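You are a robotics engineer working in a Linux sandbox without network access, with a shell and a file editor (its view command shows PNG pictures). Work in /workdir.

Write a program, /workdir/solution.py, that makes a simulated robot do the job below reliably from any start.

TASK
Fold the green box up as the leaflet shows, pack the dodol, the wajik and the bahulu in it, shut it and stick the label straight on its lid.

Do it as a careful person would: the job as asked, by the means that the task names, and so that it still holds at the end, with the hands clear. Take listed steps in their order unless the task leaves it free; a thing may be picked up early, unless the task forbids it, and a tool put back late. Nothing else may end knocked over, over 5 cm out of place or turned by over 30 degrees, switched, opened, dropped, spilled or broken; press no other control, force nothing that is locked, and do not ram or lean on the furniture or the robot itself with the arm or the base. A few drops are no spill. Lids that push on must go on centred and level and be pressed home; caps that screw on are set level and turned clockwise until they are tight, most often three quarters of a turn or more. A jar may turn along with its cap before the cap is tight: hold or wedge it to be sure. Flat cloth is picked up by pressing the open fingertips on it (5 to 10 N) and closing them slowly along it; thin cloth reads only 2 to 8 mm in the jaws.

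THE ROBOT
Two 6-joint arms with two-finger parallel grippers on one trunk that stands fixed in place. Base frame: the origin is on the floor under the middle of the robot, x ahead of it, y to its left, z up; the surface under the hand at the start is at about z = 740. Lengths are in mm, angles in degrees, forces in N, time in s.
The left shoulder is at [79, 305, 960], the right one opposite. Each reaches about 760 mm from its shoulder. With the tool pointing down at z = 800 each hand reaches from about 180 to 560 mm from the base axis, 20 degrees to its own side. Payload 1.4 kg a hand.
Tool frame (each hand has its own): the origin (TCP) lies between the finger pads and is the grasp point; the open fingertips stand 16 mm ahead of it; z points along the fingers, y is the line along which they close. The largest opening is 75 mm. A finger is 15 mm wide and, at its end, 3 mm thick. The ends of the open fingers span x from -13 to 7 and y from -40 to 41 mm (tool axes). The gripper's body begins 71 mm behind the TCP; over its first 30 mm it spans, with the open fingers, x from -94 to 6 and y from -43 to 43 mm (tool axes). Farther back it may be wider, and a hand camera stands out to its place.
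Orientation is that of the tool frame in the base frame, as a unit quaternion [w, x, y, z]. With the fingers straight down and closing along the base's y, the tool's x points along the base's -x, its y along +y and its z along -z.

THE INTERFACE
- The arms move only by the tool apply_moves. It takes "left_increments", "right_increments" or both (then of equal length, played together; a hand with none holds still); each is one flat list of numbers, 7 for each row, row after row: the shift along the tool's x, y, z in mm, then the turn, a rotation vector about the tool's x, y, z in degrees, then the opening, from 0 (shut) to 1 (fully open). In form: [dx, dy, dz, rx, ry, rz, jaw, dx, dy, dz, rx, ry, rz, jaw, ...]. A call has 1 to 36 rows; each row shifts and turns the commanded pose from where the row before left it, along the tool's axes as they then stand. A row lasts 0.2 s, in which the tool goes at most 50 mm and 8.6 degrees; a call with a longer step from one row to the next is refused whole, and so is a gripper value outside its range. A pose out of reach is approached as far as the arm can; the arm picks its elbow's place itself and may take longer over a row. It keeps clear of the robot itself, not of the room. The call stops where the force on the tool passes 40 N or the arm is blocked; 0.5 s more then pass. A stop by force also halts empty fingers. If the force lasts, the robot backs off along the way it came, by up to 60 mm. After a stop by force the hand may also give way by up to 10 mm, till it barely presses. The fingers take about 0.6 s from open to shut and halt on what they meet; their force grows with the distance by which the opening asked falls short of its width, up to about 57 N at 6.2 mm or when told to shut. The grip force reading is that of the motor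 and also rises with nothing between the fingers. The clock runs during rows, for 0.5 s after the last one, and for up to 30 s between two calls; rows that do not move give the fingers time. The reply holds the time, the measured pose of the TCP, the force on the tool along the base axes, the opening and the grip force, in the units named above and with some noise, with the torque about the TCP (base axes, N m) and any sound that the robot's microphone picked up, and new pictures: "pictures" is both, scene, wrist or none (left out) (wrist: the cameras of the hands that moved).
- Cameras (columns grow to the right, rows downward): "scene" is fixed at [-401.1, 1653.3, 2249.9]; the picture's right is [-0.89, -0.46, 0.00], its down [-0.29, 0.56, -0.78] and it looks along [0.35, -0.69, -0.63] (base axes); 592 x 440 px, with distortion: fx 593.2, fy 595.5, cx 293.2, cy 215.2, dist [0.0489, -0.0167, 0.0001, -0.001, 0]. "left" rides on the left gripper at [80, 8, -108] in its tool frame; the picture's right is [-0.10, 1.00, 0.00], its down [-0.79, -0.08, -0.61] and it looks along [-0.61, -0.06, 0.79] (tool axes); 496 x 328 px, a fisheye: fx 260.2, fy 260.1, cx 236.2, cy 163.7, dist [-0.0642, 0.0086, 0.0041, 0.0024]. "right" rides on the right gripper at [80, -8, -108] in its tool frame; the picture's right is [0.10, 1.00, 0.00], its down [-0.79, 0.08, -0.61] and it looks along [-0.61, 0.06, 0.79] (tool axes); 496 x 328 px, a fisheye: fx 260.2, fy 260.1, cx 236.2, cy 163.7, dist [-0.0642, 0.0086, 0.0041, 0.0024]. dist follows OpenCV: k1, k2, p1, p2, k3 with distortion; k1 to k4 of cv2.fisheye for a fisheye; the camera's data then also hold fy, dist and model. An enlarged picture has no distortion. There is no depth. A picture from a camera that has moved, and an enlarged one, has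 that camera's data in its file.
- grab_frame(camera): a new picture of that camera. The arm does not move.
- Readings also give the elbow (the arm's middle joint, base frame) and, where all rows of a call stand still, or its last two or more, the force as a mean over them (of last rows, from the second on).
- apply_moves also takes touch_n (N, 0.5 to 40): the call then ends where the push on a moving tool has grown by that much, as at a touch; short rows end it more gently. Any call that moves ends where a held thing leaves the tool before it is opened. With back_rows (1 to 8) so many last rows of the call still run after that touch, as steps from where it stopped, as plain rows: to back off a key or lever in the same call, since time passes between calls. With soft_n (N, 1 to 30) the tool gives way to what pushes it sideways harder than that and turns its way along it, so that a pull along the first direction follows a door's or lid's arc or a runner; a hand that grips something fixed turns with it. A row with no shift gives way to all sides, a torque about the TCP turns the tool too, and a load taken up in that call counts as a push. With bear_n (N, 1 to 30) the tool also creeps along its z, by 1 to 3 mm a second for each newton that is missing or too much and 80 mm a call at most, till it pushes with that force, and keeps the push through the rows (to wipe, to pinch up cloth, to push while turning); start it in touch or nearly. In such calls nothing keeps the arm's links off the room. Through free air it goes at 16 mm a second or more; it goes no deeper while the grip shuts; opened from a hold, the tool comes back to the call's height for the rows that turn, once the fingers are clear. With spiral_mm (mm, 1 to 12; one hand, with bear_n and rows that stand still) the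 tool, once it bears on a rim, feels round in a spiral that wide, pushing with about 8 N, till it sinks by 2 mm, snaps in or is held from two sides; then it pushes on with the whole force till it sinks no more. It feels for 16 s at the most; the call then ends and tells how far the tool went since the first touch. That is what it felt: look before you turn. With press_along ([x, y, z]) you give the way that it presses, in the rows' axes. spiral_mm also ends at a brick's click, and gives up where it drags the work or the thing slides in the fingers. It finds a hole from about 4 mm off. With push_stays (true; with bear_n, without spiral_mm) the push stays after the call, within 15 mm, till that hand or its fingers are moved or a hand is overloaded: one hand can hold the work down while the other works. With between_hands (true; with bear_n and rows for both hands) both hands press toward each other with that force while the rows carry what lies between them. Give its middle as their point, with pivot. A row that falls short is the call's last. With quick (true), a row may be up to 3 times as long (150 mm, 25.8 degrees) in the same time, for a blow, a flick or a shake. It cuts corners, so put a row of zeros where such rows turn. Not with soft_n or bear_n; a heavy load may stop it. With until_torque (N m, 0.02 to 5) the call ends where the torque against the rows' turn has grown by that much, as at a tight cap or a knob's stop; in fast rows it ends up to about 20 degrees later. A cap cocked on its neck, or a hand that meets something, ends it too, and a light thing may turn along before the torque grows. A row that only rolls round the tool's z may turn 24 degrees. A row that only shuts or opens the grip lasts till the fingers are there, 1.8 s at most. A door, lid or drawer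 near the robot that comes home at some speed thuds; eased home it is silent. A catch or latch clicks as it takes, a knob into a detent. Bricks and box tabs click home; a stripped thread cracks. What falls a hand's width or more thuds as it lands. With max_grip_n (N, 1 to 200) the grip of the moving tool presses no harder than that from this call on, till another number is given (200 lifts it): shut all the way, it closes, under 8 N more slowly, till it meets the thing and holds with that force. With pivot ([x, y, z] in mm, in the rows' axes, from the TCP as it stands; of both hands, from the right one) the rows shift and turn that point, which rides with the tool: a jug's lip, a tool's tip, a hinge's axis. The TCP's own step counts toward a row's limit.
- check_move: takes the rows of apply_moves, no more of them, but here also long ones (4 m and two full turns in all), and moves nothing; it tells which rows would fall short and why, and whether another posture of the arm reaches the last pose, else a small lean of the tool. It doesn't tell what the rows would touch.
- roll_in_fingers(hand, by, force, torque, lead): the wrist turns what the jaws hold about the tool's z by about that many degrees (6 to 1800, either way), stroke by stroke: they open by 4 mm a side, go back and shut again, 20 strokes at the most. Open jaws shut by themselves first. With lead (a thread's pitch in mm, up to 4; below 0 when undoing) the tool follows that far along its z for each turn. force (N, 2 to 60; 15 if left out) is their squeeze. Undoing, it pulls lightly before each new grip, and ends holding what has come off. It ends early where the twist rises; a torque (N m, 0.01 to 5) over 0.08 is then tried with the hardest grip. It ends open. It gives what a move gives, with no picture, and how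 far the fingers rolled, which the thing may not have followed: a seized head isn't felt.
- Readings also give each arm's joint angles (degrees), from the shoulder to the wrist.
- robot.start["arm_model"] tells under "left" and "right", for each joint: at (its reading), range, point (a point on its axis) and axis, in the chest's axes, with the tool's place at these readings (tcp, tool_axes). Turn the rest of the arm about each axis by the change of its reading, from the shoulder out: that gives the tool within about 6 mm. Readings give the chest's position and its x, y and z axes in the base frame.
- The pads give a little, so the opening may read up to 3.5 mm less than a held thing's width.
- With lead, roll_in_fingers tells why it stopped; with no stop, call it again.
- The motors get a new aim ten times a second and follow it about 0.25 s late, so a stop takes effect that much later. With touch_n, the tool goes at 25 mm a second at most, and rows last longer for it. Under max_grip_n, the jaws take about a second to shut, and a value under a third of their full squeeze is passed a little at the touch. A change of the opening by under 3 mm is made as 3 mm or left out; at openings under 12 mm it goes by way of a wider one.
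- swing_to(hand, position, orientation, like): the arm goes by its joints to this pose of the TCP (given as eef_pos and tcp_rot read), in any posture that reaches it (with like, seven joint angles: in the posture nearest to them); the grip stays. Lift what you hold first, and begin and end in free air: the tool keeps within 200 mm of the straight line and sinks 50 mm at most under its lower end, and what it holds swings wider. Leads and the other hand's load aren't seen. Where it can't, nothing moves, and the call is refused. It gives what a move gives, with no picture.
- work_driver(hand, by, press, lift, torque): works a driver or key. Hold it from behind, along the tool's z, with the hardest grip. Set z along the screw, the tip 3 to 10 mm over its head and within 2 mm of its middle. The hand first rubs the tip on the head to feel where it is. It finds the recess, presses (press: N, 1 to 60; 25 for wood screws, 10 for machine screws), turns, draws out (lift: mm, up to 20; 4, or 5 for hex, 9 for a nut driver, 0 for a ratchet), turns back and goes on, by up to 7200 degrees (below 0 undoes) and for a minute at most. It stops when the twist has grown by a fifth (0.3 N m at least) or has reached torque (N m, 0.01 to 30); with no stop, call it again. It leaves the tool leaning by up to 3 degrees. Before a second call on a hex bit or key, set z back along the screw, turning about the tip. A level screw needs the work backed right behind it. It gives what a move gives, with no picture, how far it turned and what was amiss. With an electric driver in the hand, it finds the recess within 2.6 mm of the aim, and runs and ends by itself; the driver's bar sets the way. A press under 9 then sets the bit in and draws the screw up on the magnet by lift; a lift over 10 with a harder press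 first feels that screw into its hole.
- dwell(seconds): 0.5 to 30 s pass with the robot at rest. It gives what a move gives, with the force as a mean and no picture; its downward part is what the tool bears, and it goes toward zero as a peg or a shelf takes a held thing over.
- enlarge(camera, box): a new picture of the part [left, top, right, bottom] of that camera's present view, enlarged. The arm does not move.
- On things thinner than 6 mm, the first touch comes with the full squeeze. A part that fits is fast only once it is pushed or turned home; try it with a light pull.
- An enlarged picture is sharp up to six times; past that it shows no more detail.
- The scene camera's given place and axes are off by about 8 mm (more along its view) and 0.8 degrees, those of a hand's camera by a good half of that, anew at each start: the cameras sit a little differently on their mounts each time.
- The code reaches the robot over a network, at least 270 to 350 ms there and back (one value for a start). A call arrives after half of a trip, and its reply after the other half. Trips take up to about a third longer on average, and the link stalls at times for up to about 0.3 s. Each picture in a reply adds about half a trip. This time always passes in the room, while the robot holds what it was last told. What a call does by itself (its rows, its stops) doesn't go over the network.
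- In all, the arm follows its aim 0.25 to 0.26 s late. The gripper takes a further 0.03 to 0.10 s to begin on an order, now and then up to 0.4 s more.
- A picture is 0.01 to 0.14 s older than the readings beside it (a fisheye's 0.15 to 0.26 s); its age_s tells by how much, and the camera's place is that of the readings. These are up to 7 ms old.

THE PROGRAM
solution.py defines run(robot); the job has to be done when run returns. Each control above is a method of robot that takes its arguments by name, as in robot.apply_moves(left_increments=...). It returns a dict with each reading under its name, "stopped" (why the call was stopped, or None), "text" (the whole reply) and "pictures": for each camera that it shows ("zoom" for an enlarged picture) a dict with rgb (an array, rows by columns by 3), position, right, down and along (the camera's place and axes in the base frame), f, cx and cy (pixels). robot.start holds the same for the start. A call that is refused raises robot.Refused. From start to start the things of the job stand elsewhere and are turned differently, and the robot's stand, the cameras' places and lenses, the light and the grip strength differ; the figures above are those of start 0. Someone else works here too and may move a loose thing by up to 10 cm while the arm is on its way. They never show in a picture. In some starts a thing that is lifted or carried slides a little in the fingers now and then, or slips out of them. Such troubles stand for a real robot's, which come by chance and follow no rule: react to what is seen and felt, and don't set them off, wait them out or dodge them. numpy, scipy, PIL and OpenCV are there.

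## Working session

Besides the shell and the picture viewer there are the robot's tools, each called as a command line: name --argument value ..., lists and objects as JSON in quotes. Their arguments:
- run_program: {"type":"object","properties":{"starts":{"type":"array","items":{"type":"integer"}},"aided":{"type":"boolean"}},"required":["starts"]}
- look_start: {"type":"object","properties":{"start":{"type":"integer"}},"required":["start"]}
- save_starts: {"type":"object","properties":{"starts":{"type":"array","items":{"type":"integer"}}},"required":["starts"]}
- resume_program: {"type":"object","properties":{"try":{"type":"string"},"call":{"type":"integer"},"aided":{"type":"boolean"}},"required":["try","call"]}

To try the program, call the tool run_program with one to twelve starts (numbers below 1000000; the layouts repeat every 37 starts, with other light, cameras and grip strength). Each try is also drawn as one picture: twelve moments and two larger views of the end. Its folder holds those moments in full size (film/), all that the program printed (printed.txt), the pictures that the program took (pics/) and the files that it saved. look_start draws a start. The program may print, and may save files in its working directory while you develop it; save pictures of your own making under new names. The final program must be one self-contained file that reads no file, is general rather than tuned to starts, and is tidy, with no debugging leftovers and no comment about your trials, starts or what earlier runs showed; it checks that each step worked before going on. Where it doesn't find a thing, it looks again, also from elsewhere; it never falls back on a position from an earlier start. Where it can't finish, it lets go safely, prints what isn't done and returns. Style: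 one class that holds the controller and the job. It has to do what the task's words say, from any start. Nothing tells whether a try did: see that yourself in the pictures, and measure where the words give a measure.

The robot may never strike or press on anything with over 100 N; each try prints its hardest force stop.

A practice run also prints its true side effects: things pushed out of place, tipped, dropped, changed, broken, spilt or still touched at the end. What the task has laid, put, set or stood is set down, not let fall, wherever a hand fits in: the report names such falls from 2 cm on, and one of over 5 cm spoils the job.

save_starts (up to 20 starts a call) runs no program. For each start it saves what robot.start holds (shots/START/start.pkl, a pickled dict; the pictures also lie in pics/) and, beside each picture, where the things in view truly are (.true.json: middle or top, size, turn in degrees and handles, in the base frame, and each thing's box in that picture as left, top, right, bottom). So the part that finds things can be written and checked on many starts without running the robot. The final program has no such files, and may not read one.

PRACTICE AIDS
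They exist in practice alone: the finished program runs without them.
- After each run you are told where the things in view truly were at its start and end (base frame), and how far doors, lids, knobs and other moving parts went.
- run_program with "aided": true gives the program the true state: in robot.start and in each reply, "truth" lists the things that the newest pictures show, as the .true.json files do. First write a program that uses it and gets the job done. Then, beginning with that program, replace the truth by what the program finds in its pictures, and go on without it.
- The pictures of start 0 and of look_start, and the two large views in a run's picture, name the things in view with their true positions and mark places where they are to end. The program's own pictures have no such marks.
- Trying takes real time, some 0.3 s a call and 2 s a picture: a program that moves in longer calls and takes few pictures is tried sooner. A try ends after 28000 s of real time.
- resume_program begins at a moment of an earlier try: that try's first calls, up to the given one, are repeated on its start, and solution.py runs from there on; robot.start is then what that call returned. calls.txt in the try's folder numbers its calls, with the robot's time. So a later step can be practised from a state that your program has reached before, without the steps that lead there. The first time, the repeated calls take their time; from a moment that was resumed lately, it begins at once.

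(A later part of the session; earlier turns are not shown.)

```bash
cd /workdir && cat src/00_head.py src/01_const.py
```

```text
"""Folds the gift box, packs the three sweets, shuts the lid and sticks the label on it.

Lengths are in mm, angles in degrees, forces in N. The box frame lies on the table under the
middle of the box's floor: x along the long side, y toward the lid, z up.
"""
from types import SimpleNamespace

import cv2
import numpy as np
from scipy.ndimage import map_coordinates
from scipy.spatial.transform import Rotation

HANDS = ("left", "right")
OTHER = {"left": "right", "right": "left"}
SIDE = {"left": 1, "right": -1}
X, Y, Z = np.eye(3)
TABLE = 740.0
TIP = 17.3
OPEN = 75.0


def sin(a):
    return np.sin(np.radians(a))


def cos(a):
    return np.cos(np.radians(a))


def wrap(a):
    return (a + 180) % 360 - 180


def norm(v):
    return np.linalg.norm(v, axis=-1)


def unit(v):
    v = np.asarray(v, float)
    return v / np.maximum(norm(v), 1e-9)[..., None]


def dot(a, b):
    return (a * b).sum(-1)


def pose(turn=np.eye(3), place=(0, 0, 0)):
    turn, place = np.asarray(turn, float), np.asarray(place, float)
    m = np.zeros(np.broadcast_shapes(turn.shape[:-2], place.shape[:-1]) + (4, 4))
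    m[..., :3, :3], m[..., :3, 3], m[..., 3, 3] = turn, place, 1
    return m


def shift(*v):
    return pose(place=v[0] if len(v) == 1 else v)


def spin(axis, angle):
    """Rotation matrices about an axis, or about rotation vectors if the angle is 1."""
    vectors = np.asarray(angle, float)[..., None] * axis
    return Rotation.from_rotvec(vectors.reshape(-1, 3), degrees=True).as_matrix().reshape(*vectors.shape, 3)


def swing(point, axis, angle):
    """The motion that turns about a line."""
    turn = spin(np.asarray(axis, float), angle)
    return pose(turn, point - turn @ point)


def inv(m):
    turn = np.swapaxes(m[..., :3, :3], -1, -2)
    return pose(turn, -(turn @ m[..., :3, 3:])[..., 0])


def carry(m, points):
    return np.asarray(points, float) @ np.swapaxes(m[..., :3, :3], -1, -2) + (
        m[..., None, :3, 3] if np.ndim(points) > 1 else m[..., :3, 3])


def motion(v):
    """A pose from six numbers: rotation vector, shift."""
    return pose(spin(v[..., :3], 1.0), v[..., 3:6])


def six(m):
    turns = Rotation.from_matrix(m[..., :3, :3].reshape(-1, 3, 3)).as_rotvec(degrees=True)
    return np.concatenate([turns.reshape(*m.shape[:-2], 3), m[..., :3, 3]], -1)


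def planar(x, y, yaw, z=TABLE):
    return pose(spin(Z, yaw), np.stack(np.broadcast_arrays(x, y, z), -1))


def heading(m):
    return np.degrees(np.arctan2(m[..., 1, 0], m[..., 0, 0]))


def project(camera, points):
    """Pixels of points that are given in the camera's own frame."""
    off = np.hypot(points[..., 0], points[..., 1]) + 1e-9
    k = camera.get("dist")
    if camera.get("model") == "fisheye":
        t = np.arctan2(off, points[..., 2])
        s = t * t
        scale = t * (1 + s * (k[0] + s * (k[1] + s * (k[2] + s * k[3])))) / off
    else:
        scale = 1 / np.maximum(points[..., 2], 1e-3)
        if k is not None:
            s = np.minimum((off * scale) ** 2, 2)
            scale = scale * (1 + s * (k[0] + s * (k[1] + s * k[4])))
    return points[..., :2] * scale[..., None] * (camera["f"], camera.get("fy", camera["f"])) + (
        camera["cx"], camera["cy"])


def camera_pose(camera):
    axes = np.c_[camera["right"], camera["down"], camera["along"]]
    return pose(Rotation.from_matrix(axes).as_matrix(), camera["position"])


def sample(image, pixels, outside=np.nan):
    return map_coordinates(image, [pixels[..., 1], pixels[..., 0]], order=1, cval=outside)


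def dotted(line, gap):
    """Points spread along a polyline, and the line's direction at each."""
    points, ways = [], []
    for a, b in zip(line[:-1], line[1:]):
        n = int(norm(b - a) / gap + 0.3)
        points += [a + (b - a) * (k + 0.5) / n for k in range(n)]
        ways += [unit(b - a)] * n
    return np.reshape(points, (-1, line.shape[1])), np.reshape(ways, (-1, line.shape[1]))


def peak(score, offsets, reach):
    """For each row, the place and height of the best peak, nearer ones preferred."""
    score = np.nan_to_num(score)
    inner = score[:, 1:-1]
    is_peak = (inner >= score[:, :-2]) & (inner > score[:, 2:])
    best = (inner * is_peak * np.exp(-0.5 * (offsets[1:-1] / reach) ** 2)).argmax(1) + 1
    row = np.arange(len(best))
    a, b, c = score[row, best - 1], score[row, best], score[row, best + 1]
    fine = 0.5 * (a - c) / np.minimum(a - 2 * b + c, -1e-9)
    return offsets[best] + (offsets[1] - offsets[0]) * np.clip(fine, -1, 1), b * is_peak[row, best - 1]


# The blank, lying flat. Each panel: its parent, the way in which it extends from its crease,
# the crease's distance from the middle along that way, and its outline from crease end to crease end.
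HALF_CARD = 1.5
FLOOR_X, FLOOR_Y, WALL = 98.3, 54.1, 63.1
EAR = [(95, 57), (143, 58), (147, 62), (147, 100), (122, 114), (95, 115.2)]
MIDDLE_PANELS = {
    "front": ("floor", -Y, 54.1, [(-97, -54.1), (-97, -117.3), (-11, -117.3), (-7.5, -109.5), (0, -106.5),
                                  (7.5, -109.5), (11, -117.3), (97, -117.3), (97, -54.1)]),
    "back": ("floor", Y, 54.1, [(97, 54.1), (97, 117.2), (-97, 117.2), (-97, 54.1)]),
    "lid": ("back", Y, 117.2, [(88, 117.2), (88, 221.8), (-88, 221.8), (-88, 117.2)]),
    "tuck": ("lid", Y, 221.8, [(83.5, 221.8), (83.5, 262), (81, 271), (75, 277), (67, 280), (-67, 280),
                               (-75, 277), (-81, 271), (-83.5, 262), (-83.5, 221.8)]),
}
SIDE_PANELS = {
    "front ear": ("front", 95, [(x, -y) for x, y in EAR[::-1]]),
    "back ear": ("back", 95, EAR),
    "outer": ("floor", 98.3, [(98.3, -55.5), (161.3, -55.5), (161.3, 55.5), (98.3, 55.5)]),
    "top": ("outer", 161.3, [(161.3, -53.5), (168.1, -53.5), (168.1, 53.5), (161.3, 53.5)]),
    "inner": ("top", 168.1, [(168.1, -51.5), (232, -49), (232, 49), (168.1, 51.5)]),
    "wing": ("lid", 87, [(87, 118), (100, 123), (115, 132), (130, 146), (143.5, 165), (143.5, 197), (87, 216.8)]),
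}
SLOT = [(89, 17), (89, 39.5), (94, 39.5), (94, 17), (89, 17)]

# The left gripper's outline as its camera sees it when it is open, from the fingertips.
GRIPPER_OUTLINE = [
    [(6.5, -62, -75), (7.4, -61.1, -71.3), (7.4, -55.1, -56.6), (7.1, -47.6, -38), (6.7, -44.4, -28.9),
     (6, -40.2, -1.3), (6, -37.5, -1.3), (-7.3, -37.5, -1.6), (-37.1, -37.5, -44.1), (-48.4, -37.5, -60.8)],
    [(-36.4, 37.5, -47.6), (-8.8, 37.5, -3.4), (6, 37.5, -1.3), (6, 40.2, -1.3), (7.2, 44.4, -29.9),
     (7.6, 49.8, -44), (7.1, 59.8, -67), (6.4, 60.6, -80.6)],
    [(2.3, -17.9, -88.6), (2.3, -1, -88.6)],
    [(8.4, 3.1, -81.7), (8.5, 21, -81.7)],
]

# For each joint: how far its motor and its gear give (degrees per N m), and its dead band from friction.
SOFTNESS = 1 / np.radians([80, 80, 80, 10, 10, 10])
GIVE = np.array([0.1, 0.03, 0.04, 0.25, 0.55, 0.4])
DEAD_BAND = np.array([0.22, 0.9, 0.62, 0.63, 0.48, 0.5])
# What is learnt about an arm: joint offsets, pose of its base, pose of its camera, give under load.
ARM_MEAN = np.r_[np.zeros(18), 0, 0, -0.1, 0.6, 0.9, 0]
ARM_SPREAD = np.r_[np.full(6, 3.0), 1, 1, 1, 15, 15, 8, 0.4, 0.4, 0.4, 4, 4, 6, 0.01, 0.2, 0.3, 0.5, 0.5, 0.5]
LOOK_NOISE = np.r_[np.full(3, 0.15), np.full(3, 0.7)]
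PLATE = (np.array([-150, -600, 801]), np.array([151, 600, 864]))

# A crease: its stiffness (N mm per degree and mm of length), the share of a bend that stays, the bend
# that springs back whole, and the time in which that part sets too while the bend is held.
CREASE, SET_SHARE, YIELD, CREEP = 0.04, 0.6, 15.0, 17.0
# Flaps that are lifted off the table: their length, and where along the crease they can be taken.
FLAPS = {"front": (63.2, (-72, -45, 45, 72)), "tuck": (58.2, (-48, 0, 48)),
         **{f"{h} inner": (60.0, (0,)) for h in HANDS}, **{f"{h} wing": (56.5, (181 * SIDE[h],)) for h in HANDS}}
HOLD = 17.0


class Snag(Exception):
    """A step that did not go as planned."""


def to(goal=None, **more):
    """A waypoint: goal (pose of the fingertips), force, at (where it acts), jaw, step, rows, angles (of the box)."""
    return dict(more, goal=goal)


def aimed(along, x):
    """The turn of a hand with its fingers along a way and its camera toward x."""
    along = unit(along)
    x = unit(x - along * dot(along, np.asarray(x, float))[..., None])
    return np.stack(np.broadcast_arrays(x, np.cross(along, x), along), -1)


def placed(turn, place, at=(0, 0, 0)):
    """The pose with this turn that puts the hand's point `at` on a place."""
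    return pose(turn, place) @ shift(-np.asarray(at, float))


def choices(*lists):
    """All the combinations of some values, as one array for each list."""
    return [v.ravel() for v in np.meshgrid(*(np.asarray(v) for v in lists), indexing="ij")]


def uprights(tilts=(14, 28)):
    """Turns of a hand that points more or less down, and their tilts."""
    tilt, way, roll = choices((0, *tilts), range(0, 360, 45), range(0, 360, 45))
    tilt, way, roll = (v[(tilt > 0) | (way == 0)] for v in (tilt, way, roll))
    return spin(np.c_[cos(way), sin(way), 0 * way], tilt) @ spin(Z, roll) @ spin(Y, 180), tilt


def box_distance(points, low, high):
    gap = np.maximum(low - points, points - high)
    return norm(np.maximum(gap, 0)) + np.minimum(gap.max(-1), 0)


class Packer:
    """The controller of the two arms, and the job."""
```

```bash
cd /workdir && cat src/10_arm.py src/15_room.py
```

```text
    def __init__(self, robot):
        self.robot = robot
        self.reply = robot.start
        self.arms = {h: self.read_arm(h) for h in HANDS}
        self.build_blank()
        self.build_gripper()
        self.angles = dict.fromkeys(self.panels, 0.0)
        self.box_places = []
        self.touched = True
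        self.looks = []
        self.obstacles = {}
        self.sweets = {}
        self.table_edge = 0.0
        self.stiffness = CREASE
        self.random = np.random.default_rng(0)
        for h in HANDS:
            self.resync(h)

    # ---------------------------------------------------------------- kinematics

    def read_arm(self, h):
        model = self.robot.start["arm_model"][h]
        used = [0, 1, 3, 4, 5, 6]
        chest = np.array(self.robot.start["chest position"]).round(-1)
        a = SimpleNamespace(at=np.array(model["at"])[used], range=np.array(model["range"])[used],
                            points=np.array(model["point"])[used] + chest,
                            axes=unit(np.array(model["axis"])[used]))
        a.tool = pose(Rotation.from_matrix(np.transpose(model["tool_axes"])).as_matrix(),
                      model["tcp"] + chest) @ shift(0, 0, TIP)
        a.cross = np.cross(np.eye(3), a.axes[:, None])
        a.wrist = a.points[5] + a.axes[5] * dot(a.points[4] - a.points[5], a.axes[5])
        a.ahead = np.cross(a.axes[1], Z) * np.sign(dot(np.cross(a.axes[1], Z), a.points[1] - a.points[0]))
        a.mount = inv(self.read_pose(h)) @ camera_pose(self.robot.start["pictures"][h])
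        a.learnt, a.mean, a.weight = ARM_MEAN.copy(), ARM_MEAN.copy(), np.diag(ARM_SPREAD ** -2.0)
        a.jaw, a.load = self.reply[h + "_grip_width"], 0
        return a

    def read_pose(self, h):
        w, x, y, z = self.reply[h + "_tcp_rot"]
        return pose(Rotation.from_quat([x, y, z, w]).as_matrix(), self.reply[h + "_eef_pos"]) @ shift(0, 0, TIP)

    @staticmethod
    def chain(a, q):
        """Fingertip poses, joint points and joint axes for rows of joint angles."""
        turn, place = np.broadcast_to(np.eye(3), q.shape[:-1] + (3, 3)), np.zeros(3)
        s, c = sin(q - a.at)[..., None, None], cos(q - a.at)[..., None, None]
        points, axes = [], []
        for i, k in enumerate(a.cross):
            axes.append(turn @ a.axes[i])
            points.append(turn @ a.points[i] + place)
            turn = turn @ (np.eye(3) + s[..., i, :, :] * k + (1 - c[..., i, :, :]) * (k @ k))
            place = points[-1] - turn @ a.points[i]
        return pose(turn, place) @ a.tool, np.stack(points, -2), np.stack(axes, -2)

    def solve(self, a, goal):
        """Joint angles for fingertip poses, and how many degrees they stay within the arm's reach."""
        def signed(u, v, axis):
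            return np.degrees(np.arctan2(dot(np.cross(u, v), axis), dot(u, v) - dot(u, axis) * dot(v, axis)))

        def flat(v, ahead=a.ahead):
            return dot(v, ahead) + 1j * v[..., 2]

        wrist = goal[..., :3, :3] @ carry(inv(a.tool), a.wrist) + goal[..., :3, 3]
        ahead = unit((wrist - a.points[0]) * (1, 1, 0))
        roll = goal[..., :3, :3] @ (a.tool[:3, :3].T @ a.axes[5])
        pitch = np.angle(flat(roll, ahead) / flat(a.axes[5]))
        upper, fore = flat(a.points[2] - a.points[1]), flat(a.points[3] - a.points[2])
        reach = (flat(wrist - a.points[0], ahead) - flat(a.points[1] - a.points[0])
                 - flat(a.wrist - a.points[3]) * np.exp(1j * pitch))
        inner = (abs(reach) ** 2 - abs(upper) ** 2 - abs(fore) ** 2) / (2 * abs(upper * fore))
        elbow = -np.arccos(np.clip(inner, -1, 1)) - np.angle(fore / upper)
        shoulder = np.angle(reach / (upper + fore * np.exp(1j * elbow)))
        sense = a.axes[1:4] @ np.cross(a.ahead, Z)
        q = np.zeros(goal.shape[:-2] + (6,)) + a.at
        q[..., 0] += signed(a.ahead, ahead, a.axes[0])
        q[..., 1:4] += np.degrees(np.stack([shoulder, elbow, pitch - shoulder - elbow], -1)) * np.sign(sense)
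        q[..., 3] = wrap(q[..., 3])
        axes = self.chain(a, q)[2]
        q[..., 4] += signed(axes[..., 5, :], roll, axes[..., 4, :])
        tool, _, axes = self.chain(a, q)
        q[..., 5] = wrap(q[..., 5] + signed(tool[..., :3, 0], goal[..., :3, 0], axes[..., 5, :]))
        spare = np.minimum(q - a.range[:, 0], a.range[:, 1] - q).min(-1)
        return q, np.minimum(np.minimum(spare, 162 - q[..., 2]), (0.95 - inner) * 200)

    def torques(self, a, q, force=None, at=None):
        """Joint torques (N m): of the arm's own weight, or of a force at a point of the hand."""
        tool, points, axes = self.chain(a, q)
        if force is not None:
            point = (tool[..., :3, :3] @ at[..., None])[..., 0] + tool[..., :3, 3]
            return dot(np.cross(point[..., None, :] - points, force[..., None, :]), axes) / 1000
        masses = ((1.2, points[..., 1:3, :].mean(-2), 1), (1.0, points[..., 2:4, :].mean(-2), 2),
                  (0.4, points[..., 4, :], 3), (1.0, carry(tool, (-40, 0, -126)), 5))
        return sum(dot(np.cross(centre[..., None, :] - points, -9.81 * mass * Z), axes) * (np.arange(6) <= link)
                   for mass, centre, link in masses) / 1000

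    @staticmethod
    def base(a, learnt):
        return shift(a.points[0]) @ motion(learnt[6:12]) @ shift(-a.points[0])

    def true_pose(self, a, q, learnt):
        """Where the fingertips truly are when the motors of the unloaded arm read q."""
        return self.base(a, learnt) @ self.chain(a, q + learnt[:6] + learnt[18:] * self.torques(a, q))[0]

    def motor_angles(self, h, goal):
        """The readings at which the fingertips truly are at these poses, and the reach to spare."""
        a = self.arms[h]
        true, spare = self.solve(a, inv(self.base(a, a.learnt)) @ goal)
        q = true - a.learnt[:6]
        q = q - a.learnt[18:] * self.torques(a, q)
        return q, np.minimum(spare, np.minimum(q - a.range[:, 0], a.range[:, 1] - q).min(-1))

    def joints(self, h):
        """The joint angles as read, less what the arm gives under the force that it exerts."""
        a = self.arms[h]
        q = self.solve(a, self.read_pose(h))[0]
        return q - GIVE * self.torques(a, q, a.force, a.contact)

    def where(self, h):
        """The true pose of the fingertips now."""
        return self.true_pose(self.arms[h], self.joints(h), self.arms[h].learnt)

    def width(self, h):
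        return self.reply[h + "_grip_width"]

    # ---------------------------------------------------------------- moving

    def resync(self, h):
        """Takes the hand's present pose for what it was last told."""
        a = self.arms[h]
        a.force, a.contact, a.sense = np.zeros(3), np.zeros(3), np.zeros(6)
        a.told, a.q, a.goal = self.read_pose(h), self.joints(h), self.where(h)

    def expand(self, h, ways, step):
        """Rows (pose, force, contact point, jaw) that lead the hand through the waypoints."""
        a = self.arms[h]
        goal, force, contact, jaw, rows = a.goal, a.force, a.contact, a.jaw, []
        for way in ways if isinstance(ways, list) else [ways]:
            way = way if isinstance(way, dict) else to(way)
            end = goal if way["goal"] is None else way["goal"]
            end_force, end_contact = (np.asarray(way.get(k, v), float) for k, v in (("force", force), ("at", contact)))
            turn, line = six(inv(goal) @ end)[:3], end[:3, 3] - goal[:3, 3]
            if abs(way.get("jaw", jaw) - jaw) >= 3 or way.get("jaw") in (0, OPEN):
                jaw = way["jaw"]
            n = max(way.get("rows", 1), int(np.ceil(max(norm(line) / way.get("step", step), norm(turn) / 7.5) - 1e-6)))
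            for t in np.arange(1, n + 1) / n:
                rows.append((pose(goal[:3, :3] @ spin(turn, t), goal[:3, 3] + line * t),
                             force + (end_force - force) * t, contact + (end_contact - contact) * t, jaw))
            goal, force, contact = end, end_force, end_contact
        return rows

    def move(self, plans, step=30, **options):
        """Leads one hand or both through their waypoints, allowing for friction and for the soft joints."""
        plans = {h: self.expand(h, ways, step) for h, ways in plans.items()}
        solved = {}
        for h, rows in plans.items():
            goals, forces, contacts, _ = map(np.array, zip(*rows))
            q, spare = self.motor_angles(h, goals)
            if spare.min() < -1.5:
                raise Snag(f"the {h} hand can't reach there")
            solved[h] = q, self.torques(self.arms[h], q, forces, contacts)
        orders = {}
        for h, (q, push) in solved.items():
            a, orders[h] = self.arms[h], []
            for angles, torque, row in zip(q, push, plans[h]):
                a.sense = np.clip(a.sense + (angles - a.q) / 0.25, -1, 1)
                a.q, (a.goal, a.force, a.contact, a.jaw) = angles, row
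                orders[h].append((angles + DEAD_BAND * a.sense + torque * (SOFTNESS + GIVE), a.jaw))
        self.send(orders, **options)

    def settle(self, *hands, times=2, within=1.0):
        """Nudges the joints that friction has left off their aim."""
        for _ in range(times):
            orders = {}
            for h in hands:
                a = self.arms[h]
                if norm(a.goal[:3, 3] - self.where(h)[:3, 3]) < within:
                    continue
                off = a.q - self.joints(h)
                further = np.where(off * a.sense > 0, a.sense + off / DEAD_BAND, np.sign(off))
                a.sense = np.where(abs(off) > (0.08, 0.08, 0.08, 0.2, 0.2, 0.3), further, a.sense)
                push = self.torques(a, a.q, a.force, a.contact)
                orders[h] = [(a.q + DEAD_BAND * a.sense + push * (SOFTNESS + GIVE), a.jaw)]
            if orders:
                self.send(orders)

    def lack(self, h):
        """By what share the force that the hand meets is greater than the force allowed for."""
        a = self.arms[h]
        give = self.torques(a, a.q, a.force, a.contact) * (SOFTNESS + GIVE) / DEAD_BAND
        return give @ ((a.q - self.joints(h)) / DEAD_BAND) / (give @ give + 1)

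    def send(self, orders, **options):
        """Turns rows of joint angles into the robot's steps and plays them."""
        count = max(map(len, orders.values()))
        poses, rows = {}, {h: [] for h in orders}
        for h in orders:
            a = self.arms[h]
            orders[h] += orders[h][-1:] * (count - len(orders[h]))
            q = np.clip([order[0] for order in orders[h]], a.range[:, 0] + 0.4, a.range[:, 1] - 0.4)
            poses[h] = np.concatenate([a.told[None], self.chain(a, q)[0]]) @ shift(0, 0, -TIP)
        steps = {h: six(inv(p[:-1]) @ p[1:]) for h, p in poses.items()}
        for i in range(count):
            n = 1 + int(max(max(norm(s[i, :3]) / 8.5, norm(s[i, 3:]) / 49) for s in steps.values()))
            for h in orders:
                parts = motion(steps[h][i] * np.arange(n + 1)[:, None] / n)
                rows[h] += [[*d[3:], *d[:3], orders[h][i][1] / OPEN] for d in six(inv(parts[:-1]) @ parts[1:])]
        for h in orders:
            self.arms[h].told = poses[h][-1] @ shift(0, 0, TIP)
        for i in range(0, len(rows[h]), 36):
            self.reply = self.robot.apply_moves(
                **{h + "_increments": np.ravel(r[i:i + 36]).tolist() for h, r in rows.items()}, **options)
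            fault = self.reply["stopped"] or next((k + str(v) for k, v in self.reply.items() if "out of reach" in k), None)
            if fault:
                for h in orders:
                    self.resync(h)
                raise Snag("the arm stopped: " + fault)

    def wait(self, seconds):
        self.reply = self.robot.dwell(seconds=seconds)

    # ---------------------------------------------------------------- clearance

    def build_gripper(self):
        """Balls (x, y, z, radius) that fill the shut fingers and the rest of the left hand."""
        finger, rim = [], []
        for depth in (2, 7, 13, 20, 28, 37, 47, 58, 70):
            r = np.interp(depth, (0, 28, 66), (1.5, 3.6, 11.5))
            back = -6.5 - 0.85 * depth + r
            row = np.linspace(back, 6.5 - r, 2 + int((6 - back) / max(2 * r, 11)))
            finger += [(x, r, -depth, r) for x in row]
            rim += [depth in (2, 37, 70) and x in (row[0], row[-1]) for x in row]
        palm = [(x, y, -96, 14) for x in (-80, -56, -32, -8) for y in (-30, -10, 10, 30)]
        rest = [(-44, 0, z, 31) for z in (-136, -161, -186)] + [(x, 5, -142, 7) for x in (0, 20, 40, 60)] + [(86, 8, -135, 16)]
        self.fingers = np.vstack([finger, np.array(finger) * (1, -1, 1, 1)])
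        self.hand = np.vstack([self.fingers, palm, rest])
        self.radii = np.r_[self.hand[:, 3], 31, 29, 35, 35, [32] * 5]
        self.rim = np.flatnonzero(rim * 2 + [abs(ball[1]) > 20 for ball in palm] + [True] * (len(rest) + 9))

    def hand_balls(self, h, goal, jaw):
        """Centres of the balls that fill a hand."""
        opening = np.sign(self.hand[:, 1]) * (np.arange(len(self.hand)) < len(self.fingers))
        return carry(goal, self.hand[:, :3] * (1, SIDE[h], 1)
                     + Y * (opening * SIDE[h] * np.asarray(jaw)[..., None] / 2)[..., None])

    def balls(self, h, q, jaw):
        """Centres of the balls that fill an arm, in its own reckoning."""
        tool, points, axes = self.chain(self.arms[h], q)
        wrist = carry(tool, (-44, 0, -183))
        out = unit(points[..., 4, :] - wrist)
        more = [wrist + out * 45, wrist + out * 68] + [points[..., 3, :] + axes[..., 3, :] * d for d in (12, -12)]
        more += [points[..., 3, :] + (points[..., 2, :] - points[..., 3, :]) * t for t in np.linspace(0.2, 1, 5)]
        return np.concatenate([self.hand_balls(h, tool, jaw), np.stack(more, -2)], -2)

    def true_balls(self, h, q, jaw):
        a = self.arms[h]
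        return carry(self.base(a, a.learnt), self.balls(h, q + a.learnt[:6] + a.learnt[18:] * self.torques(a, q), jaw))

    def body(self, h, q, jaw, push=0):
        """An arm's balls as the robot reckons them from its orders, and as they truly are."""
        return np.stack([self.balls(h, q + push * (SOFTNESS + GIVE), jaw), self.true_balls(h, q, jaw)], -3)

    def stance(self, h):
        a = self.arms[h]
        return self.body(h, a.q, a.jaw, self.torques(a, a.q, a.force, a.contact))

    def slabs(self, angles=None, place=np.eye(4)):
        """The panels of the box that stand off the table, as slabs (pose, low corner, high corner)."""
        return {name: (place @ fold, np.r_[panel.outline.min(0), 0], np.r_[panel.outline.max(0), 2 * HALF_CARD])
                for (name, panel), fold in zip(self.panels.items(), self.folded(angles).values())
                if (panel.outline @ fold[2, :2]).max() + fold[2, 3] > 8}

    def gap(self, centres, slabs, touch=()):
        """What balls have to spare from slabs. The fingers may come nearer, and may touch some."""
        is_finger = np.arange(centres.shape[-2]) < len(self.fingers)
        spare, gaps = self.radii[:len(is_finger)] + np.where(is_finger, 2, 7), np.full(centres.shape[:-2], 99.0)
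        for name, (place, low, high) in slabs.items():
            first = len(self.fingers) if name in touch else 0
            distance = box_distance(carry(inv(place), centres[..., first:, :]), low, high)
            gaps = np.minimum(gaps, (distance - spare[first:]).min(-1))
        return gaps

    def room(self, body, touch=()):
        """What an arm has to spare from the robot's trunk, the table and the things that stand about."""
        true, count = body[..., 1, :, :], len(self.fingers)
        trunk = (box_distance(body[..., self.rim, :], *PLATE) - self.radii[self.rim]).min(-1) - (25, 8)
        above = true[..., 2] - self.radii - TABLE
        table = np.minimum(above[..., count:].min(-1) - 7, np.where(above[..., :count].min(-1) < -4, -9, 99))
        return np.minimum(np.minimum(trunk.min(-1), table), self.gap(true, self.obstacles, touch))

    def apart(self, one, other):
        """What two arms have to spare from each other."""
        p, q, radii = one[..., self.rim, :], other[..., self.rim, :], self.radii[self.rim]
        square = dot(p, p)[..., None] + dot(q, q)[..., None, :] - 2 * p @ np.swapaxes(q, -1, -2)
        return ((np.sqrt(np.maximum(square, 0)) - radii - radii[:, None]).min((-1, -2)) - (29, 12)).min(-1)

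    def between(self, a, start, end, step=38):
        """Rows of joint angles that lead evenly from one posture to another."""
        poses = self.chain(a, np.linspace(start, end, 9))[0]
        steps = six(inv(poses[:-1]) @ poses[1:])
        count = int(8 * max(norm(steps[:, 3:]).max() / step, norm(steps[:, :3]).max() / 8)) + 1
        return np.linspace(start, end, count + 1)[1:]

    def route(self, h, goal, jaw):
        """Rows of joint angles that take a hand to a pose through free air, or None."""
        a, other = self.arms[h], self.stance(OTHER[h])
        slabs = self.slabs(place=self.box) if self.box_places else {}
        end = self.motor_angles(h, goal)[0]

        def room(q):
            body = self.body(h, q[:, None], np.array([jaw, a.jaw]))
            true = body[..., 1, :, :]
            return np.min([self.room(body), self.apart(body, other), self.gap(true, slabs) - a.load,
                           true[..., 2].min(-1) - TABLE - 12 - a.load], (0, 2))

        first, last = room(np.array([a.q, end]))
        lifts = [(0, 0), (0, 50), (50, 0), (50, 50), (50, 120), (120, 50), (120, 120), (200, 200)]
        tries = [[shift(0, 0, up) @ p for p, up in zip((a.goal, goal), ups) if up] for ups in lifts]
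        tries += [[a.goal @ shift(0, 0, -back), goal @ shift(0, 0, -back)] for back in (40, 90)]
        for _ in range(60):
            via = shift(self.random.normal(0, 70, 3) + (0, 40 * SIDE[h], 110))
            tries.append([shift(0, 0, 40) @ a.goal, via @ a.goal, via @ goal, shift(0, 0, 40) @ goal][self.random.integers(2):])
        for vias in tries:
            stops, spare = self.motor_angles(h, np.array([*vias, goal]))
            if spare[:-1].min(initial=9) < 0:
                continue
            path = np.vstack([self.between(a, p, q, 19) for p, q in zip([a.q, *stops], stops)])
            need = np.minimum(first + np.arange(len(path)) * 2, last + np.arange(len(path))[::-1] * 2) - 1.5
            if (room(path) >= np.minimum(need, 12)).all():
                return np.vstack([self.between(a, p, q) for p, q in zip([a.q, *stops], stops)])
        return None

    def travel(self, h, goal, jaw=None):
        a = self.arms[h]
        jaw = a.jaw if jaw is None else jaw
        path = self.route(h, goal, jaw)
        if path is None:
            raise Snag(f"the {h} hand has no free way")
        orders = []
        for q in path:
            a.sense, a.q = np.clip(a.sense + (q - a.q) / 0.25, -1, 1), q
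            orders.append((q + DEAD_BAND * a.sense, jaw))
        a.goal, a.jaw, a.force = goal, jaw, np.zeros(3)
        self.send({h: orders})

    def park(self, h):
        goal = pose(aimed(-Z, (-1, -0.3 * SIDE[h], 0)), (260, 420 * SIDE[h], 930))
        if norm(self.arms[h].goal[:3, 3] - goal[:3, 3]) > 40:
            self.travel(h, goal)

    def reach(self, h, goal, jaw=None, body=None):
        """Brings a hand to a pose, with the other one out of the way of it and of its work."""
        jaw = self.arms[h].jaw if jaw is None else jaw
        body = self.body(h, self.motor_angles(h, goal)[0], jaw) if body is None else body
        if self.apart(body, self.stance(OTHER[h])).min() < 25 or self.route(h, goal, jaw) is None:
            self.park(OTHER[h])
        self.travel(h, goal, jaw)
```

```bash
cd /workdir && cat src/20_vision.py
```

```text
    # ---------------------------------------------------------------- the box's shape

    def build_blank(self):
        """The panels, and points along their cut edges and creases."""
        table = dict(MIDDLE_PANELS)
        for h in HANDS:
            for name, (parent, crease, outline) in SIDE_PANELS.items():
                table[f"{h} {name}"] = (f"{h} {parent}" if parent in SIDE_PANELS else parent, -SIDE[h] * X, crease,
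                                        (np.array(outline) * (-SIDE[h], 1))[::-SIDE[h]])
        floor = np.array([(-1, -1), (1, -1), (1, 1), (-1, 1)]) * (FLOOR_X, FLOOR_Y)
        self.panels = {"floor": SimpleNamespace(parent=None, outline=floor, line=["floor"])}
        for name, (parent, way, crease, outline) in table.items():
            self.panels[name] = SimpleNamespace(
                parent=parent, way=way, hinge=way * crease + Z * HALF_CARD, axis=np.cross(way, Z),
                outline=np.array(outline, float), line=self.panels[parent].line + [name])
        names = list(self.panels)
        lines = [("floor", "floor", (np.array(SLOT) * (sx, sy))[::sx * sy]) for sx in (1, -1) for sy in (1, -1)]
        for name, panel in self.panels.items():
            hull = cv2.convexHull(panel.outline.astype(np.float32))[:, 0]
            panel.normals = unit(np.roll(hull, -1, 0) - hull) @ [[0, -1], [1, 0]]
            panel.limits = dot(panel.normals, hull)
            panel.length = norm(panel.outline[0] - panel.outline[-1])
            if panel.parent:
                lines += [(name, name, panel.outline[[-1, 0]]), (panel.parent, name, panel.outline[[0, -1]])]
            if panel.parent and name not in ("back", "lid"):
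                lines.append((name, "floor", panel.outline))
        rows = []
        for name, crease, line in lines:
            points, ways = dotted(line, 5.0)
            for point, way in zip(points, ways):
                inside = [p for p in self.panels.values() if p.parent == name and crease == "floor"
                          and abs(point @ p.way[:2] - p.hinge @ p.way) < 2.5]
                if not inside or name == "floor":
                    rows.append((*point, way[1], -way[0], names.index(name), names.index(crease)))
        rows = np.array(rows)
        self.edges = SimpleNamespace(points=np.c_[rows[:, :2], np.full(len(rows), HALF_CARD)],
                                     normals=np.c_[rows[:, 2:4], np.zeros(len(rows))],
                                     panel=rows[:, 4].astype(int), crease=rows[:, 5].astype(int))
        self.moved_by = np.array([[other in panel.line[1:] for other in names] for panel in self.panels.values()])

    def folded(self, angles=None):
        """Each panel's motion from the flat blank to its place at these crease angles."""
        angles = {**self.angles, **(angles or {})}
        poses = {"floor": np.eye(4)}
        for name, panel in list(self.panels.items())[1:]:
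            poses[name] = poses[panel.parent] @ swing(panel.hinge, panel.axis, angles[name])
        return poses

    @property
    def box(self):
        return planar(*self.box_places[-1])

    def hidden(self, eye, points, poses, balls):
        """Which points (box frame) the box itself or an arm hides from the eye."""
        rays = points - eye
        length = norm(rays)
        out = np.zeros(len(points), bool)
        for panel, place in zip(self.panels.values(), poses):
            start, ways = carry(inv(place), eye), rays @ place[:3, :3]
            t = (HALF_CARD - start[2]) / np.where(abs(ways[:, 2]) < 1e-6, 1e-6, ways[:, 2])
            hits = start[:2] + ways[:, :2] * t[:, None]
            out |= (t > 0) & ((1 - t) * length > 1.5) & (hits @ panel.normals.T < panel.limits + 0.5).all(1)
        centres, radii = balls[0] - eye, balls[1]
        far = norm(centres)
        along = (rays / length[:, None]) @ centres.T
        near = far ** 2 - along ** 2 < (radii + 1.5 + 0.02 * far) ** 2
        return out | (near & (along > 0) & (along < length[:, None] + radii) & (far > 40)).any(1)

    def edge_points(self, eye, angles):
        """The edges of the faces that are turned toward the eye, in the box frame."""
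        poses = np.array(list(self.folded(angles).values()))
        e, own = self.edges, poses[self.edges.panel]
        middle = (own[:, :3, :3] @ e.points[..., None])[..., 0] + own[:, :3, 3]
        outward, up = (own[:, :3, :3] @ e.normals[..., None])[..., 0], own[:, :3, 2]
        facing = dot(unit(eye - middle), up)
        fold = np.array([{**self.angles, **angles}[name] for name in self.panels])[e.crease]
        side = np.sign(facing)
        mitre = np.clip(-side * np.tan(np.radians(fold) / 2), -2, 0.6)
        points = middle + HALF_CARD * (up * side[:, None] + outward * mitre[:, None])
        usable = (abs(facing) > 0.15) & ((e.crease == 0) | (fold > 25))
        return points, outward, up, usable, poses

    # ---------------------------------------------------------------- seeing the box

    def shoot(self, h):
        """A picture of a hand's camera, with what the fitting needs."""
        self.reply = {**self.reply, **self.robot.grab_frame(camera=h)}
        return self.prepare(h, self.reply["pictures"][h])

    def prepare(self, h, camera):
        rgb = cv2.GaussianBlur(camera["rgb"].astype(np.float32), (0, 0), 0.6)
        return SimpleNamespace(hand=h, camera=camera, rgb=rgb, green=rgb[..., 1] - rgb[..., 0], light=rgb.mean(2),
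                               q=self.joints(h), arms={k: (self.joints(k), self.width(k)) for k in HANDS})

    def eye(self, view, learnt=None):
        """The true pose of the camera that took a view."""
        a = self.arms[view.hand]
        learnt = a.learnt if learnt is None else learnt
        return self.true_pose(a, view.q, learnt) @ a.mount @ motion(learnt[12:18])

    def arm_balls(self, view, frame):
        return carry(frame, np.vstack([self.true_balls(h, *view.arms[h]) for h in HANDS])), np.tile(self.radii, 2)

    def find_edges(self, view, eye, angles, reach):
        """Looks across each visible edge of the model for the edge in the picture."""
        points, outward, up, usable, poses = self.edge_points(eye[:3, 3], angles)
        local = inv(eye)
        pixels = project(view.camera, carry(local, points))
        height, width = view.light.shape
        usable &= (abs(pixels - (width / 2, height / 2)) < (width / 2 - 4, height / 2 - 4)).all(1)
        usable &= unit(carry(local, points))[:, 2] > 0.55
        index = np.flatnonzero(usable)
        index = index[~self.hidden(eye[:3, 3], points[index], poses, self.arm_balls(view, eye @ inv(self.eye(view))))]
        points, outward, pixels = points[index], outward[index], pixels[index]
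        across = unit(project(view.camera, carry(local, points + np.cross(up[index], outward))) - pixels)[:, ::-1] * (1, -1)
        across *= np.sign(dot(project(view.camera, carry(local, points + outward)) - pixels, across))[:, None]
        offsets = np.arange(-reach - 3.5, reach + 3.6, 0.5)
        line = pixels[:, None] + across[:, None] * offsets[:, None]
        green, light = sample(view.green, line), sample(view.light, line)
        inside, beyond = green[:, :-10], green[:, 10:]
        is_green = inside > 0.17 * light[:, :-10] + 3
        colour = (green[:, 3:-7] - green[:, 7:-3]) / np.maximum(inside, 8)
        shade = abs(light[:, 3:-7] - light[:, 7:-3]) / (light[:, :-10] + light[:, 10:] + 10) * 2
        on_green = (beyond > 0.17 * light[:, 10:] + 3) & (np.minimum(green[:, 7:-3], green[:, 8:-2]) > 0.15 * light[:, 7:-3])
        found, strength = peak(is_green * np.where(on_green, np.minimum(shade * 1.5, shade * 0.3 + 0.2), colour),
                               offsets[5:-5], reach)
        return SimpleNamespace(index=index, points=points, across=across, target=pixels + across * found[:, None],
                               off=found, strength=strength, poses=poses)

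    def fit_box(self, view, eye, spread, free, reaches):
        """Fits the camera's pose (box frame) and the free creases to a view.

        spread: how far box (x, y, yaw) and camera (turn, shift) may be off; free: the same for creases.
        """
        names = list(self.panels)
        columns = [names.index(name) for name in free]
        prior = np.r_[spread[0], spread[0], spread[1], [spread[2]] * 3, [spread[3]] * 3, list(free.values())] ** -2.0
        x, start = np.zeros(len(prior)), eye

        def state():
            return (inv(planar(*x[:3], 0)) @ start @ motion(x[3:9]),
                    {name: self.angles[name] + d for name, d in zip(free, x[9:])})

        for reach in reaches:
            eye, angles = state()
            e = self.find_edges(view, eye, angles, reach)
            good = e.strength > 0.14
            index, points, across, off = e.index[good], e.points[good], e.across[good], e.off[good]
            local = carry(inv(eye), points)
            slope = np.stack([dot(project(view.camera, local + d * 0.1) - project(view.camera, local), across) * 10
                              for d in np.eye(3)], -1)
            in_box = slope @ eye[:3, :3].T
            parts = [in_box[:, :2], np.radians(np.cross(points, in_box)[:, 2:]),
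                     -np.radians(np.cross(local, slope)), -slope]
            for name, column in zip(free, columns):
                panel, place = self.panels[name], e.poses[column]
                parts.append((np.radians(np.cross(points - carry(place, panel.hinge), in_box) @ (place[:3, :3] @ panel.axis))
                              * self.moved_by[self.edges.panel[index], column])[:, None])
            jacobian, change = np.hstack(parts), np.zeros(len(x))
            trust = np.clip(e.strength[good] / 0.5, 0.25, 1) ** 2 * np.where(self.edges.crease[index] > 0, 0.3, 1)
            for scale in (reach, reach / 2, reach / 3, reach / 4, reach / 4):
                weight = trust / (1 + ((off - jacobian @ change) / scale) ** 2) ** 2 / max(1, reach / 2) ** 2
                normal, pull = jacobian.T @ (jacobian * weight[:, None]), jacobian.T @ (weight * off)
                change = np.linalg.solve(normal + np.diag(prior), pull - prior * x)
            x = x + change
        eye, angles = state()
        normal, pull = normal[3:, 3:], pull[3:] - normal[3:] @ change
        creases = np.linalg.inv(normal[6:, 6:] + np.diag(prior[9:]))
        hit = np.zeros(len(e.index), bool)
        hit[good] = abs(off - jacobian @ change) < 1.3
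        doubt = np.diag(np.linalg.inv(jacobian.T @ (jacobian * weight[:, None]) + np.diag(prior))) ** 0.5
        return SimpleNamespace(
            eye=eye, angles=angles, moved=x[:3], doubt=dict(zip(free, doubt[9:])), place_doubt=doubt[:3],
            hits=hit.sum(), share=hit.mean() if len(hit) else 0.0, edges=e, hit=hit,
            normal=normal[:6, :6] - normal[:6, 6:] @ creases @ normal[6:, :6],
            pull=pull[:6] - normal[:6, 6:] @ creases @ (pull[6:] - prior[9:] * x[9:]))

    # ---------------------------------------------------------------- learning the arms

    def fit_mount(self, view):
        """Finds how the camera sits on the open hand, from the fingers' outline."""
        h = view.hand
        a = self.arms[h]
        points, ways = (np.vstack(v) * (1, SIDE[h], 1) for v in zip(*(dotted(np.array(line, float), 2.5)
                                                                     for line in GRIPPER_OUTLINE)))
        image = view.rgb[..., 1]
        dark = np.median(image[-38:-13, 170:330])
        x, prior = np.zeros(6), ARM_SPREAD[12:18] ** -2.0

        def pixels(x, ahead=0.0):
            return project(view.camera, carry(inv(a.mount @ motion(x)), points + ways * ahead))

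        for reach in (24, 18, 12, 8, 4, 2, 2):
            here = pixels(x)
            across = unit(pixels(x, 0.2) - here)[:, ::-1] * (SIDE[h], -SIDE[h])
            offsets = np.arange(-reach - 4, reach + 4.1, 0.5)
            line = sample(image, here[:, None] + across[:, None] * offsets[:, None])
            off, strength = peak((line[:, 8:-4] - line[:, 4:-8]) * (line[:, :-12] < dark * 1.6)
                                 * (line[:, 12:] > 1.35 * line[:, :-12]), offsets[6:-6], reach)
            jacobian = np.stack([dot(pixels(x + d * 0.01) - here, across) * 100 for d in np.eye(6)], -1)
            change = np.zeros(6)
            for scale in (reach, reach / 2, reach / 4, reach / 4):
                weight = (strength > 12) / (1 + ((off - jacobian @ change) / scale) ** 2) ** 2 / max(1, reach / 2) ** 2
                normal = jacobian.T @ (jacobian * weight[:, None]) + np.diag(prior)
                change = np.linalg.solve(normal, jacobian.T @ (weight * off) - prior * x)
            x = x + change
        if (weight > 0.5).mean() < 0.55:
            return False
        a.mean[12:18] = a.learnt[12:18] = x
        a.weight[12:18, 12:18] = np.linalg.inv(np.linalg.inv(normal) + np.diag([0.05] * 3 + [0.3] * 3) ** 2)
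        return True

    def look_errors(self, looks):
        """How far the model is off at some looks of one hand, its slopes, and the unknowns that these belong to."""
        h, size = looks[0].hand, len(ARM_MEAN)
        many = SimpleNamespace(hand=h, **{k: np.array([getattr(look, k) for look in looks])
                                          for k in ("q", "eye", "place")})
        places = np.array(self.box_places)[many.place]

        def error(d):
            return six(inv(planar(*(places + d[size:]).T) @ many.eye) @ self.eye(many, self.arms[h].learnt + d[:size]))

        off = error(np.zeros(size + 3))
        slopes = np.stack([(error(d * 0.01) - off) * 100 for d in np.eye(size + 3)], -1)
        return off, slopes, [np.r_[np.arange(size) + HANDS.index(h) * size, 2 * size + 3 * k + np.arange(3)]
                             for k in many.place]

    def remember(self, view, fit):
        """Keeps what a fit tells about the camera's pose over the box, and learns from it."""
        soften = np.linalg.inv(np.eye(6) + fit.normal * LOOK_NOISE ** 2)
        look = SimpleNamespace(hand=view.hand, q=view.q, eye=fit.eye, place=len(self.box_places) - 1,
                               normal=soften @ fit.normal, pull=soften @ fit.pull)
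        if self.looks and not self.touched:
            off, slope, index = (v[0] for v in self.look_errors([look]))
            noise = np.linalg.inv(look.normal + 1e-4 * np.eye(6))
            off = off - noise @ look.pull
            self.touched = off @ np.linalg.solve(slope @ self.doubt[np.ix_(index, index)] @ slope.T + noise, off) > 60
        if self.touched:
            place = self.eye(view) @ inv(fit.eye)
            self.box_places.append(np.r_[place[:2, 3], heading(place)])
            look.place, self.touched = look.place + 1, False
        self.looks.append(look)
        self.adjust()

    def adjust(self, rounds=2):
        """Finds the arms' errors and the box's places that agree best with all the looks."""
        size = len(ARM_MEAN)
        for _ in range(rounds):
            normal = np.diag(np.r_[np.zeros(2 * size), np.full(3 * len(self.box_places), 1e-3)])
            pull = np.zeros(len(normal))
            for i, (h, a) in enumerate(self.arms.items()):
                own = np.arange(size) + i * size
                normal[np.ix_(own, own)] += a.weight
                pull[own] -= a.weight @ (a.learnt - a.mean)
                looks = [look for look in self.looks if look.hand == h]
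                for look, off, slope, index in zip(looks, *self.look_errors(looks)) if looks else ():
                    force = look.pull - look.normal @ off
                    look.misfit = force @ np.linalg.solve(look.normal + 1e-3 * np.eye(6), force)
                    trust = 1 / (1 + look.misfit / 40) if len(looks) > 4 else 1
                    normal[np.ix_(index, index)] += trust * slope.T @ look.normal @ slope
                    pull[index] += trust * slope.T @ force
            change = np.linalg.solve(normal, pull)
            for i, a in enumerate(self.arms.values()):
                a.learnt = a.learnt + change[i * size:(i + 1) * size]
            self.box_places = list(self.box_places + change[2 * size:].reshape(-1, 3))
        self.doubt = np.linalg.inv(normal)
        for a in self.arms.values():
            a.goal = self.true_pose(a, a.q, a.learnt)

    def look(self, h, free=None, view=None):
        """Looks at the box and updates its place and the angles of the free creases. Tells whether it was seen."""
        view, free = view or self.shoot(h), free or {}
        fits = []
        if self.box_places:
            eye = inv(self.box) @ self.eye(view)
            known = sum(look.hand == h for look in self.looks) > 4
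            fits = [self.fit_box(view, eye, (3, 1, 0.5, 2), free, (6, 4, 3, 2, 2))] if known else []
            if not fits or fits[0].share < 0.7:
                fits.append(self.fit_box(view, eye, (15, 4, 0.7, 3) if known else (20, 5, 4, 20), free,
                                         (20, 16, 12, 8, 5, 3, 2, 2)))
        if not any(fit.share > 0.6 for fit in fits):
            fits += [self.fit_box(view, inv(planar(*place)) @ self.eye(view), (25, 6, 4, 20), free,
                                  (20, 16, 12, 8, 5, 3, 2, 2)) for place in self.spot_blank(view)]
        fit = max(fits, key=lambda fit: fit.hits * fit.share, default=None)
        if fit is None or fit.hits < 60 or fit.share < 0.55:
            return None
        self.angles.update(fit.angles)
        self.remember(view, fit)
        return fit

    def calibrate(self, h, count):
        """Looks at the flat blank from postures that differ widely."""
        a, n = self.arms[h], 3000
        tips = np.c_[self.random.uniform(220, 470, n), self.box[1, 3] + self.random.uniform(-240, 240, n),
                     TABLE + self.random.uniform(95, 190, n)]
        goals = pose(spin(np.c_[self.random.uniform(-42, 42, (n, 2)), np.zeros(n)], 1.0)
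                     @ spin(Z, self.random.uniform(-180, 180, n)) @ spin(Y, 180.0), tips)
        q, spare = self.motor_angles(h, goals)
        goals, q = goals[spare > 8], q[spare > 8]
        local = carry(inv(goals @ a.mount) @ self.box, self.edges.points[::6])
        pixels = project(self.robot.start["pictures"][h], local)
        good = (((pixels > 10) & (pixels < (485, 230))).all(-1) & (local[..., 2] > 0)).mean(-1) > 0.55
        body = self.body(h, q[good], OPEN)
        good[good] = np.minimum(self.room(body), self.apart(body, self.stance(OTHER[h]))) > 25
        goals, q = goals[good], q[good] * (2, 2, 1.5, 1, 1, 0.5)
        chosen = [norm(q - q.mean(0)).argmax()]
        while len(chosen) < min(count, len(q)):
            chosen.append(norm(q[:, None] - q[chosen]).min(1).argmax())
        while chosen:
            nearest = min(chosen, key=lambda k: norm(q[k] - a.q * (2, 2, 1.5, 1, 1, 0.5)))
            chosen.remove(nearest)
            if self.route(h, goals[nearest], OPEN) is not None:
                self.travel(h, goals[nearest], OPEN)
                self.look(h)

    def top_view(self, view, cell=6.0, height=0.0):
        """The view laid onto the table: colours, where they count, and the cells' places."""
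        grid = np.stack(np.meshgrid(np.arange(-120, 1000, cell), np.arange(-720, 720, cell), [TABLE + height],
                                    indexing="ij"), -1)[:, :, 0]
        local = carry(inv(self.eye(view)), grid)
        pixels = project(view.camera, local).astype(np.float32)
        rgb = cv2.remap(view.rgb, pixels[..., 0], pixels[..., 1], cv2.INTER_LINEAR)
        seen = cv2.remap(self.free_pixels(view), pixels[..., 0], pixels[..., 1], cv2.INTER_NEAREST) > 0
        return rgb, seen & (unit(local)[..., 2] > 0.55), grid

    def free_pixels(self, view):
        """The part of a view that no arm covers."""
        free = np.ones(view.light.shape, np.uint8)
        centres, radii = self.arm_balls(view, inv(self.eye(view)))
        for centre, radius, pixel in zip(centres, radii, project(view.camera, centres)):
            if norm(centre) > 40 and centre[2] > 0:
                size = view.camera["f"] * np.arcsin(min(0.99, (radius + 3) / norm(centre))) + 3
                cv2.circle(free, tuple(pixel.astype(int)), int(size), 0, -1)
        return free

    def spot_blank(self, view):
        """Places (x, y, yaw) at which the flat blank fits the green of a view, the best first."""
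        cell, half = 6.0, 54
        rgb, seen, grid = self.top_view(view, cell)
        red, green, blue = np.moveaxis(rgb, -1, 0)
        is_green = (green > 1.25 * red + 4) & (green > 1.08 * blue + 3)
        evidence = (seen * np.where(is_green, 1.0, np.where(green > np.median(green[seen]) * 0.6, -1.0, -0.3))).astype(np.float32)
        found = []
        for yaw in range(-180, 180, 5):
            shape = np.zeros((2 * half + 1, 2 * half + 1), np.float32)
            for panel in self.panels.values():
                corners = panel.outline @ spin(Z, yaw)[:2, :2].T / cell + half
                cv2.fillPoly(shape, [(corners[:, ::-1] * 16).astype(np.int32)], 1, shift=4)
            scores = cv2.matchTemplate(evidence, shape, cv2.TM_CCORR)
            i, j = np.unravel_index(scores.argmax(), scores.shape)
            found.append((scores[i, j], *grid[i + half, j + half, :2], yaw))
        best = []
        for score, *place in sorted(found, reverse=True):
            if score > 300 and all(abs(wrap(place[2] - b[2])) > 20 for b in best):
                best.append(np.array(place))
        return best[:3]
```

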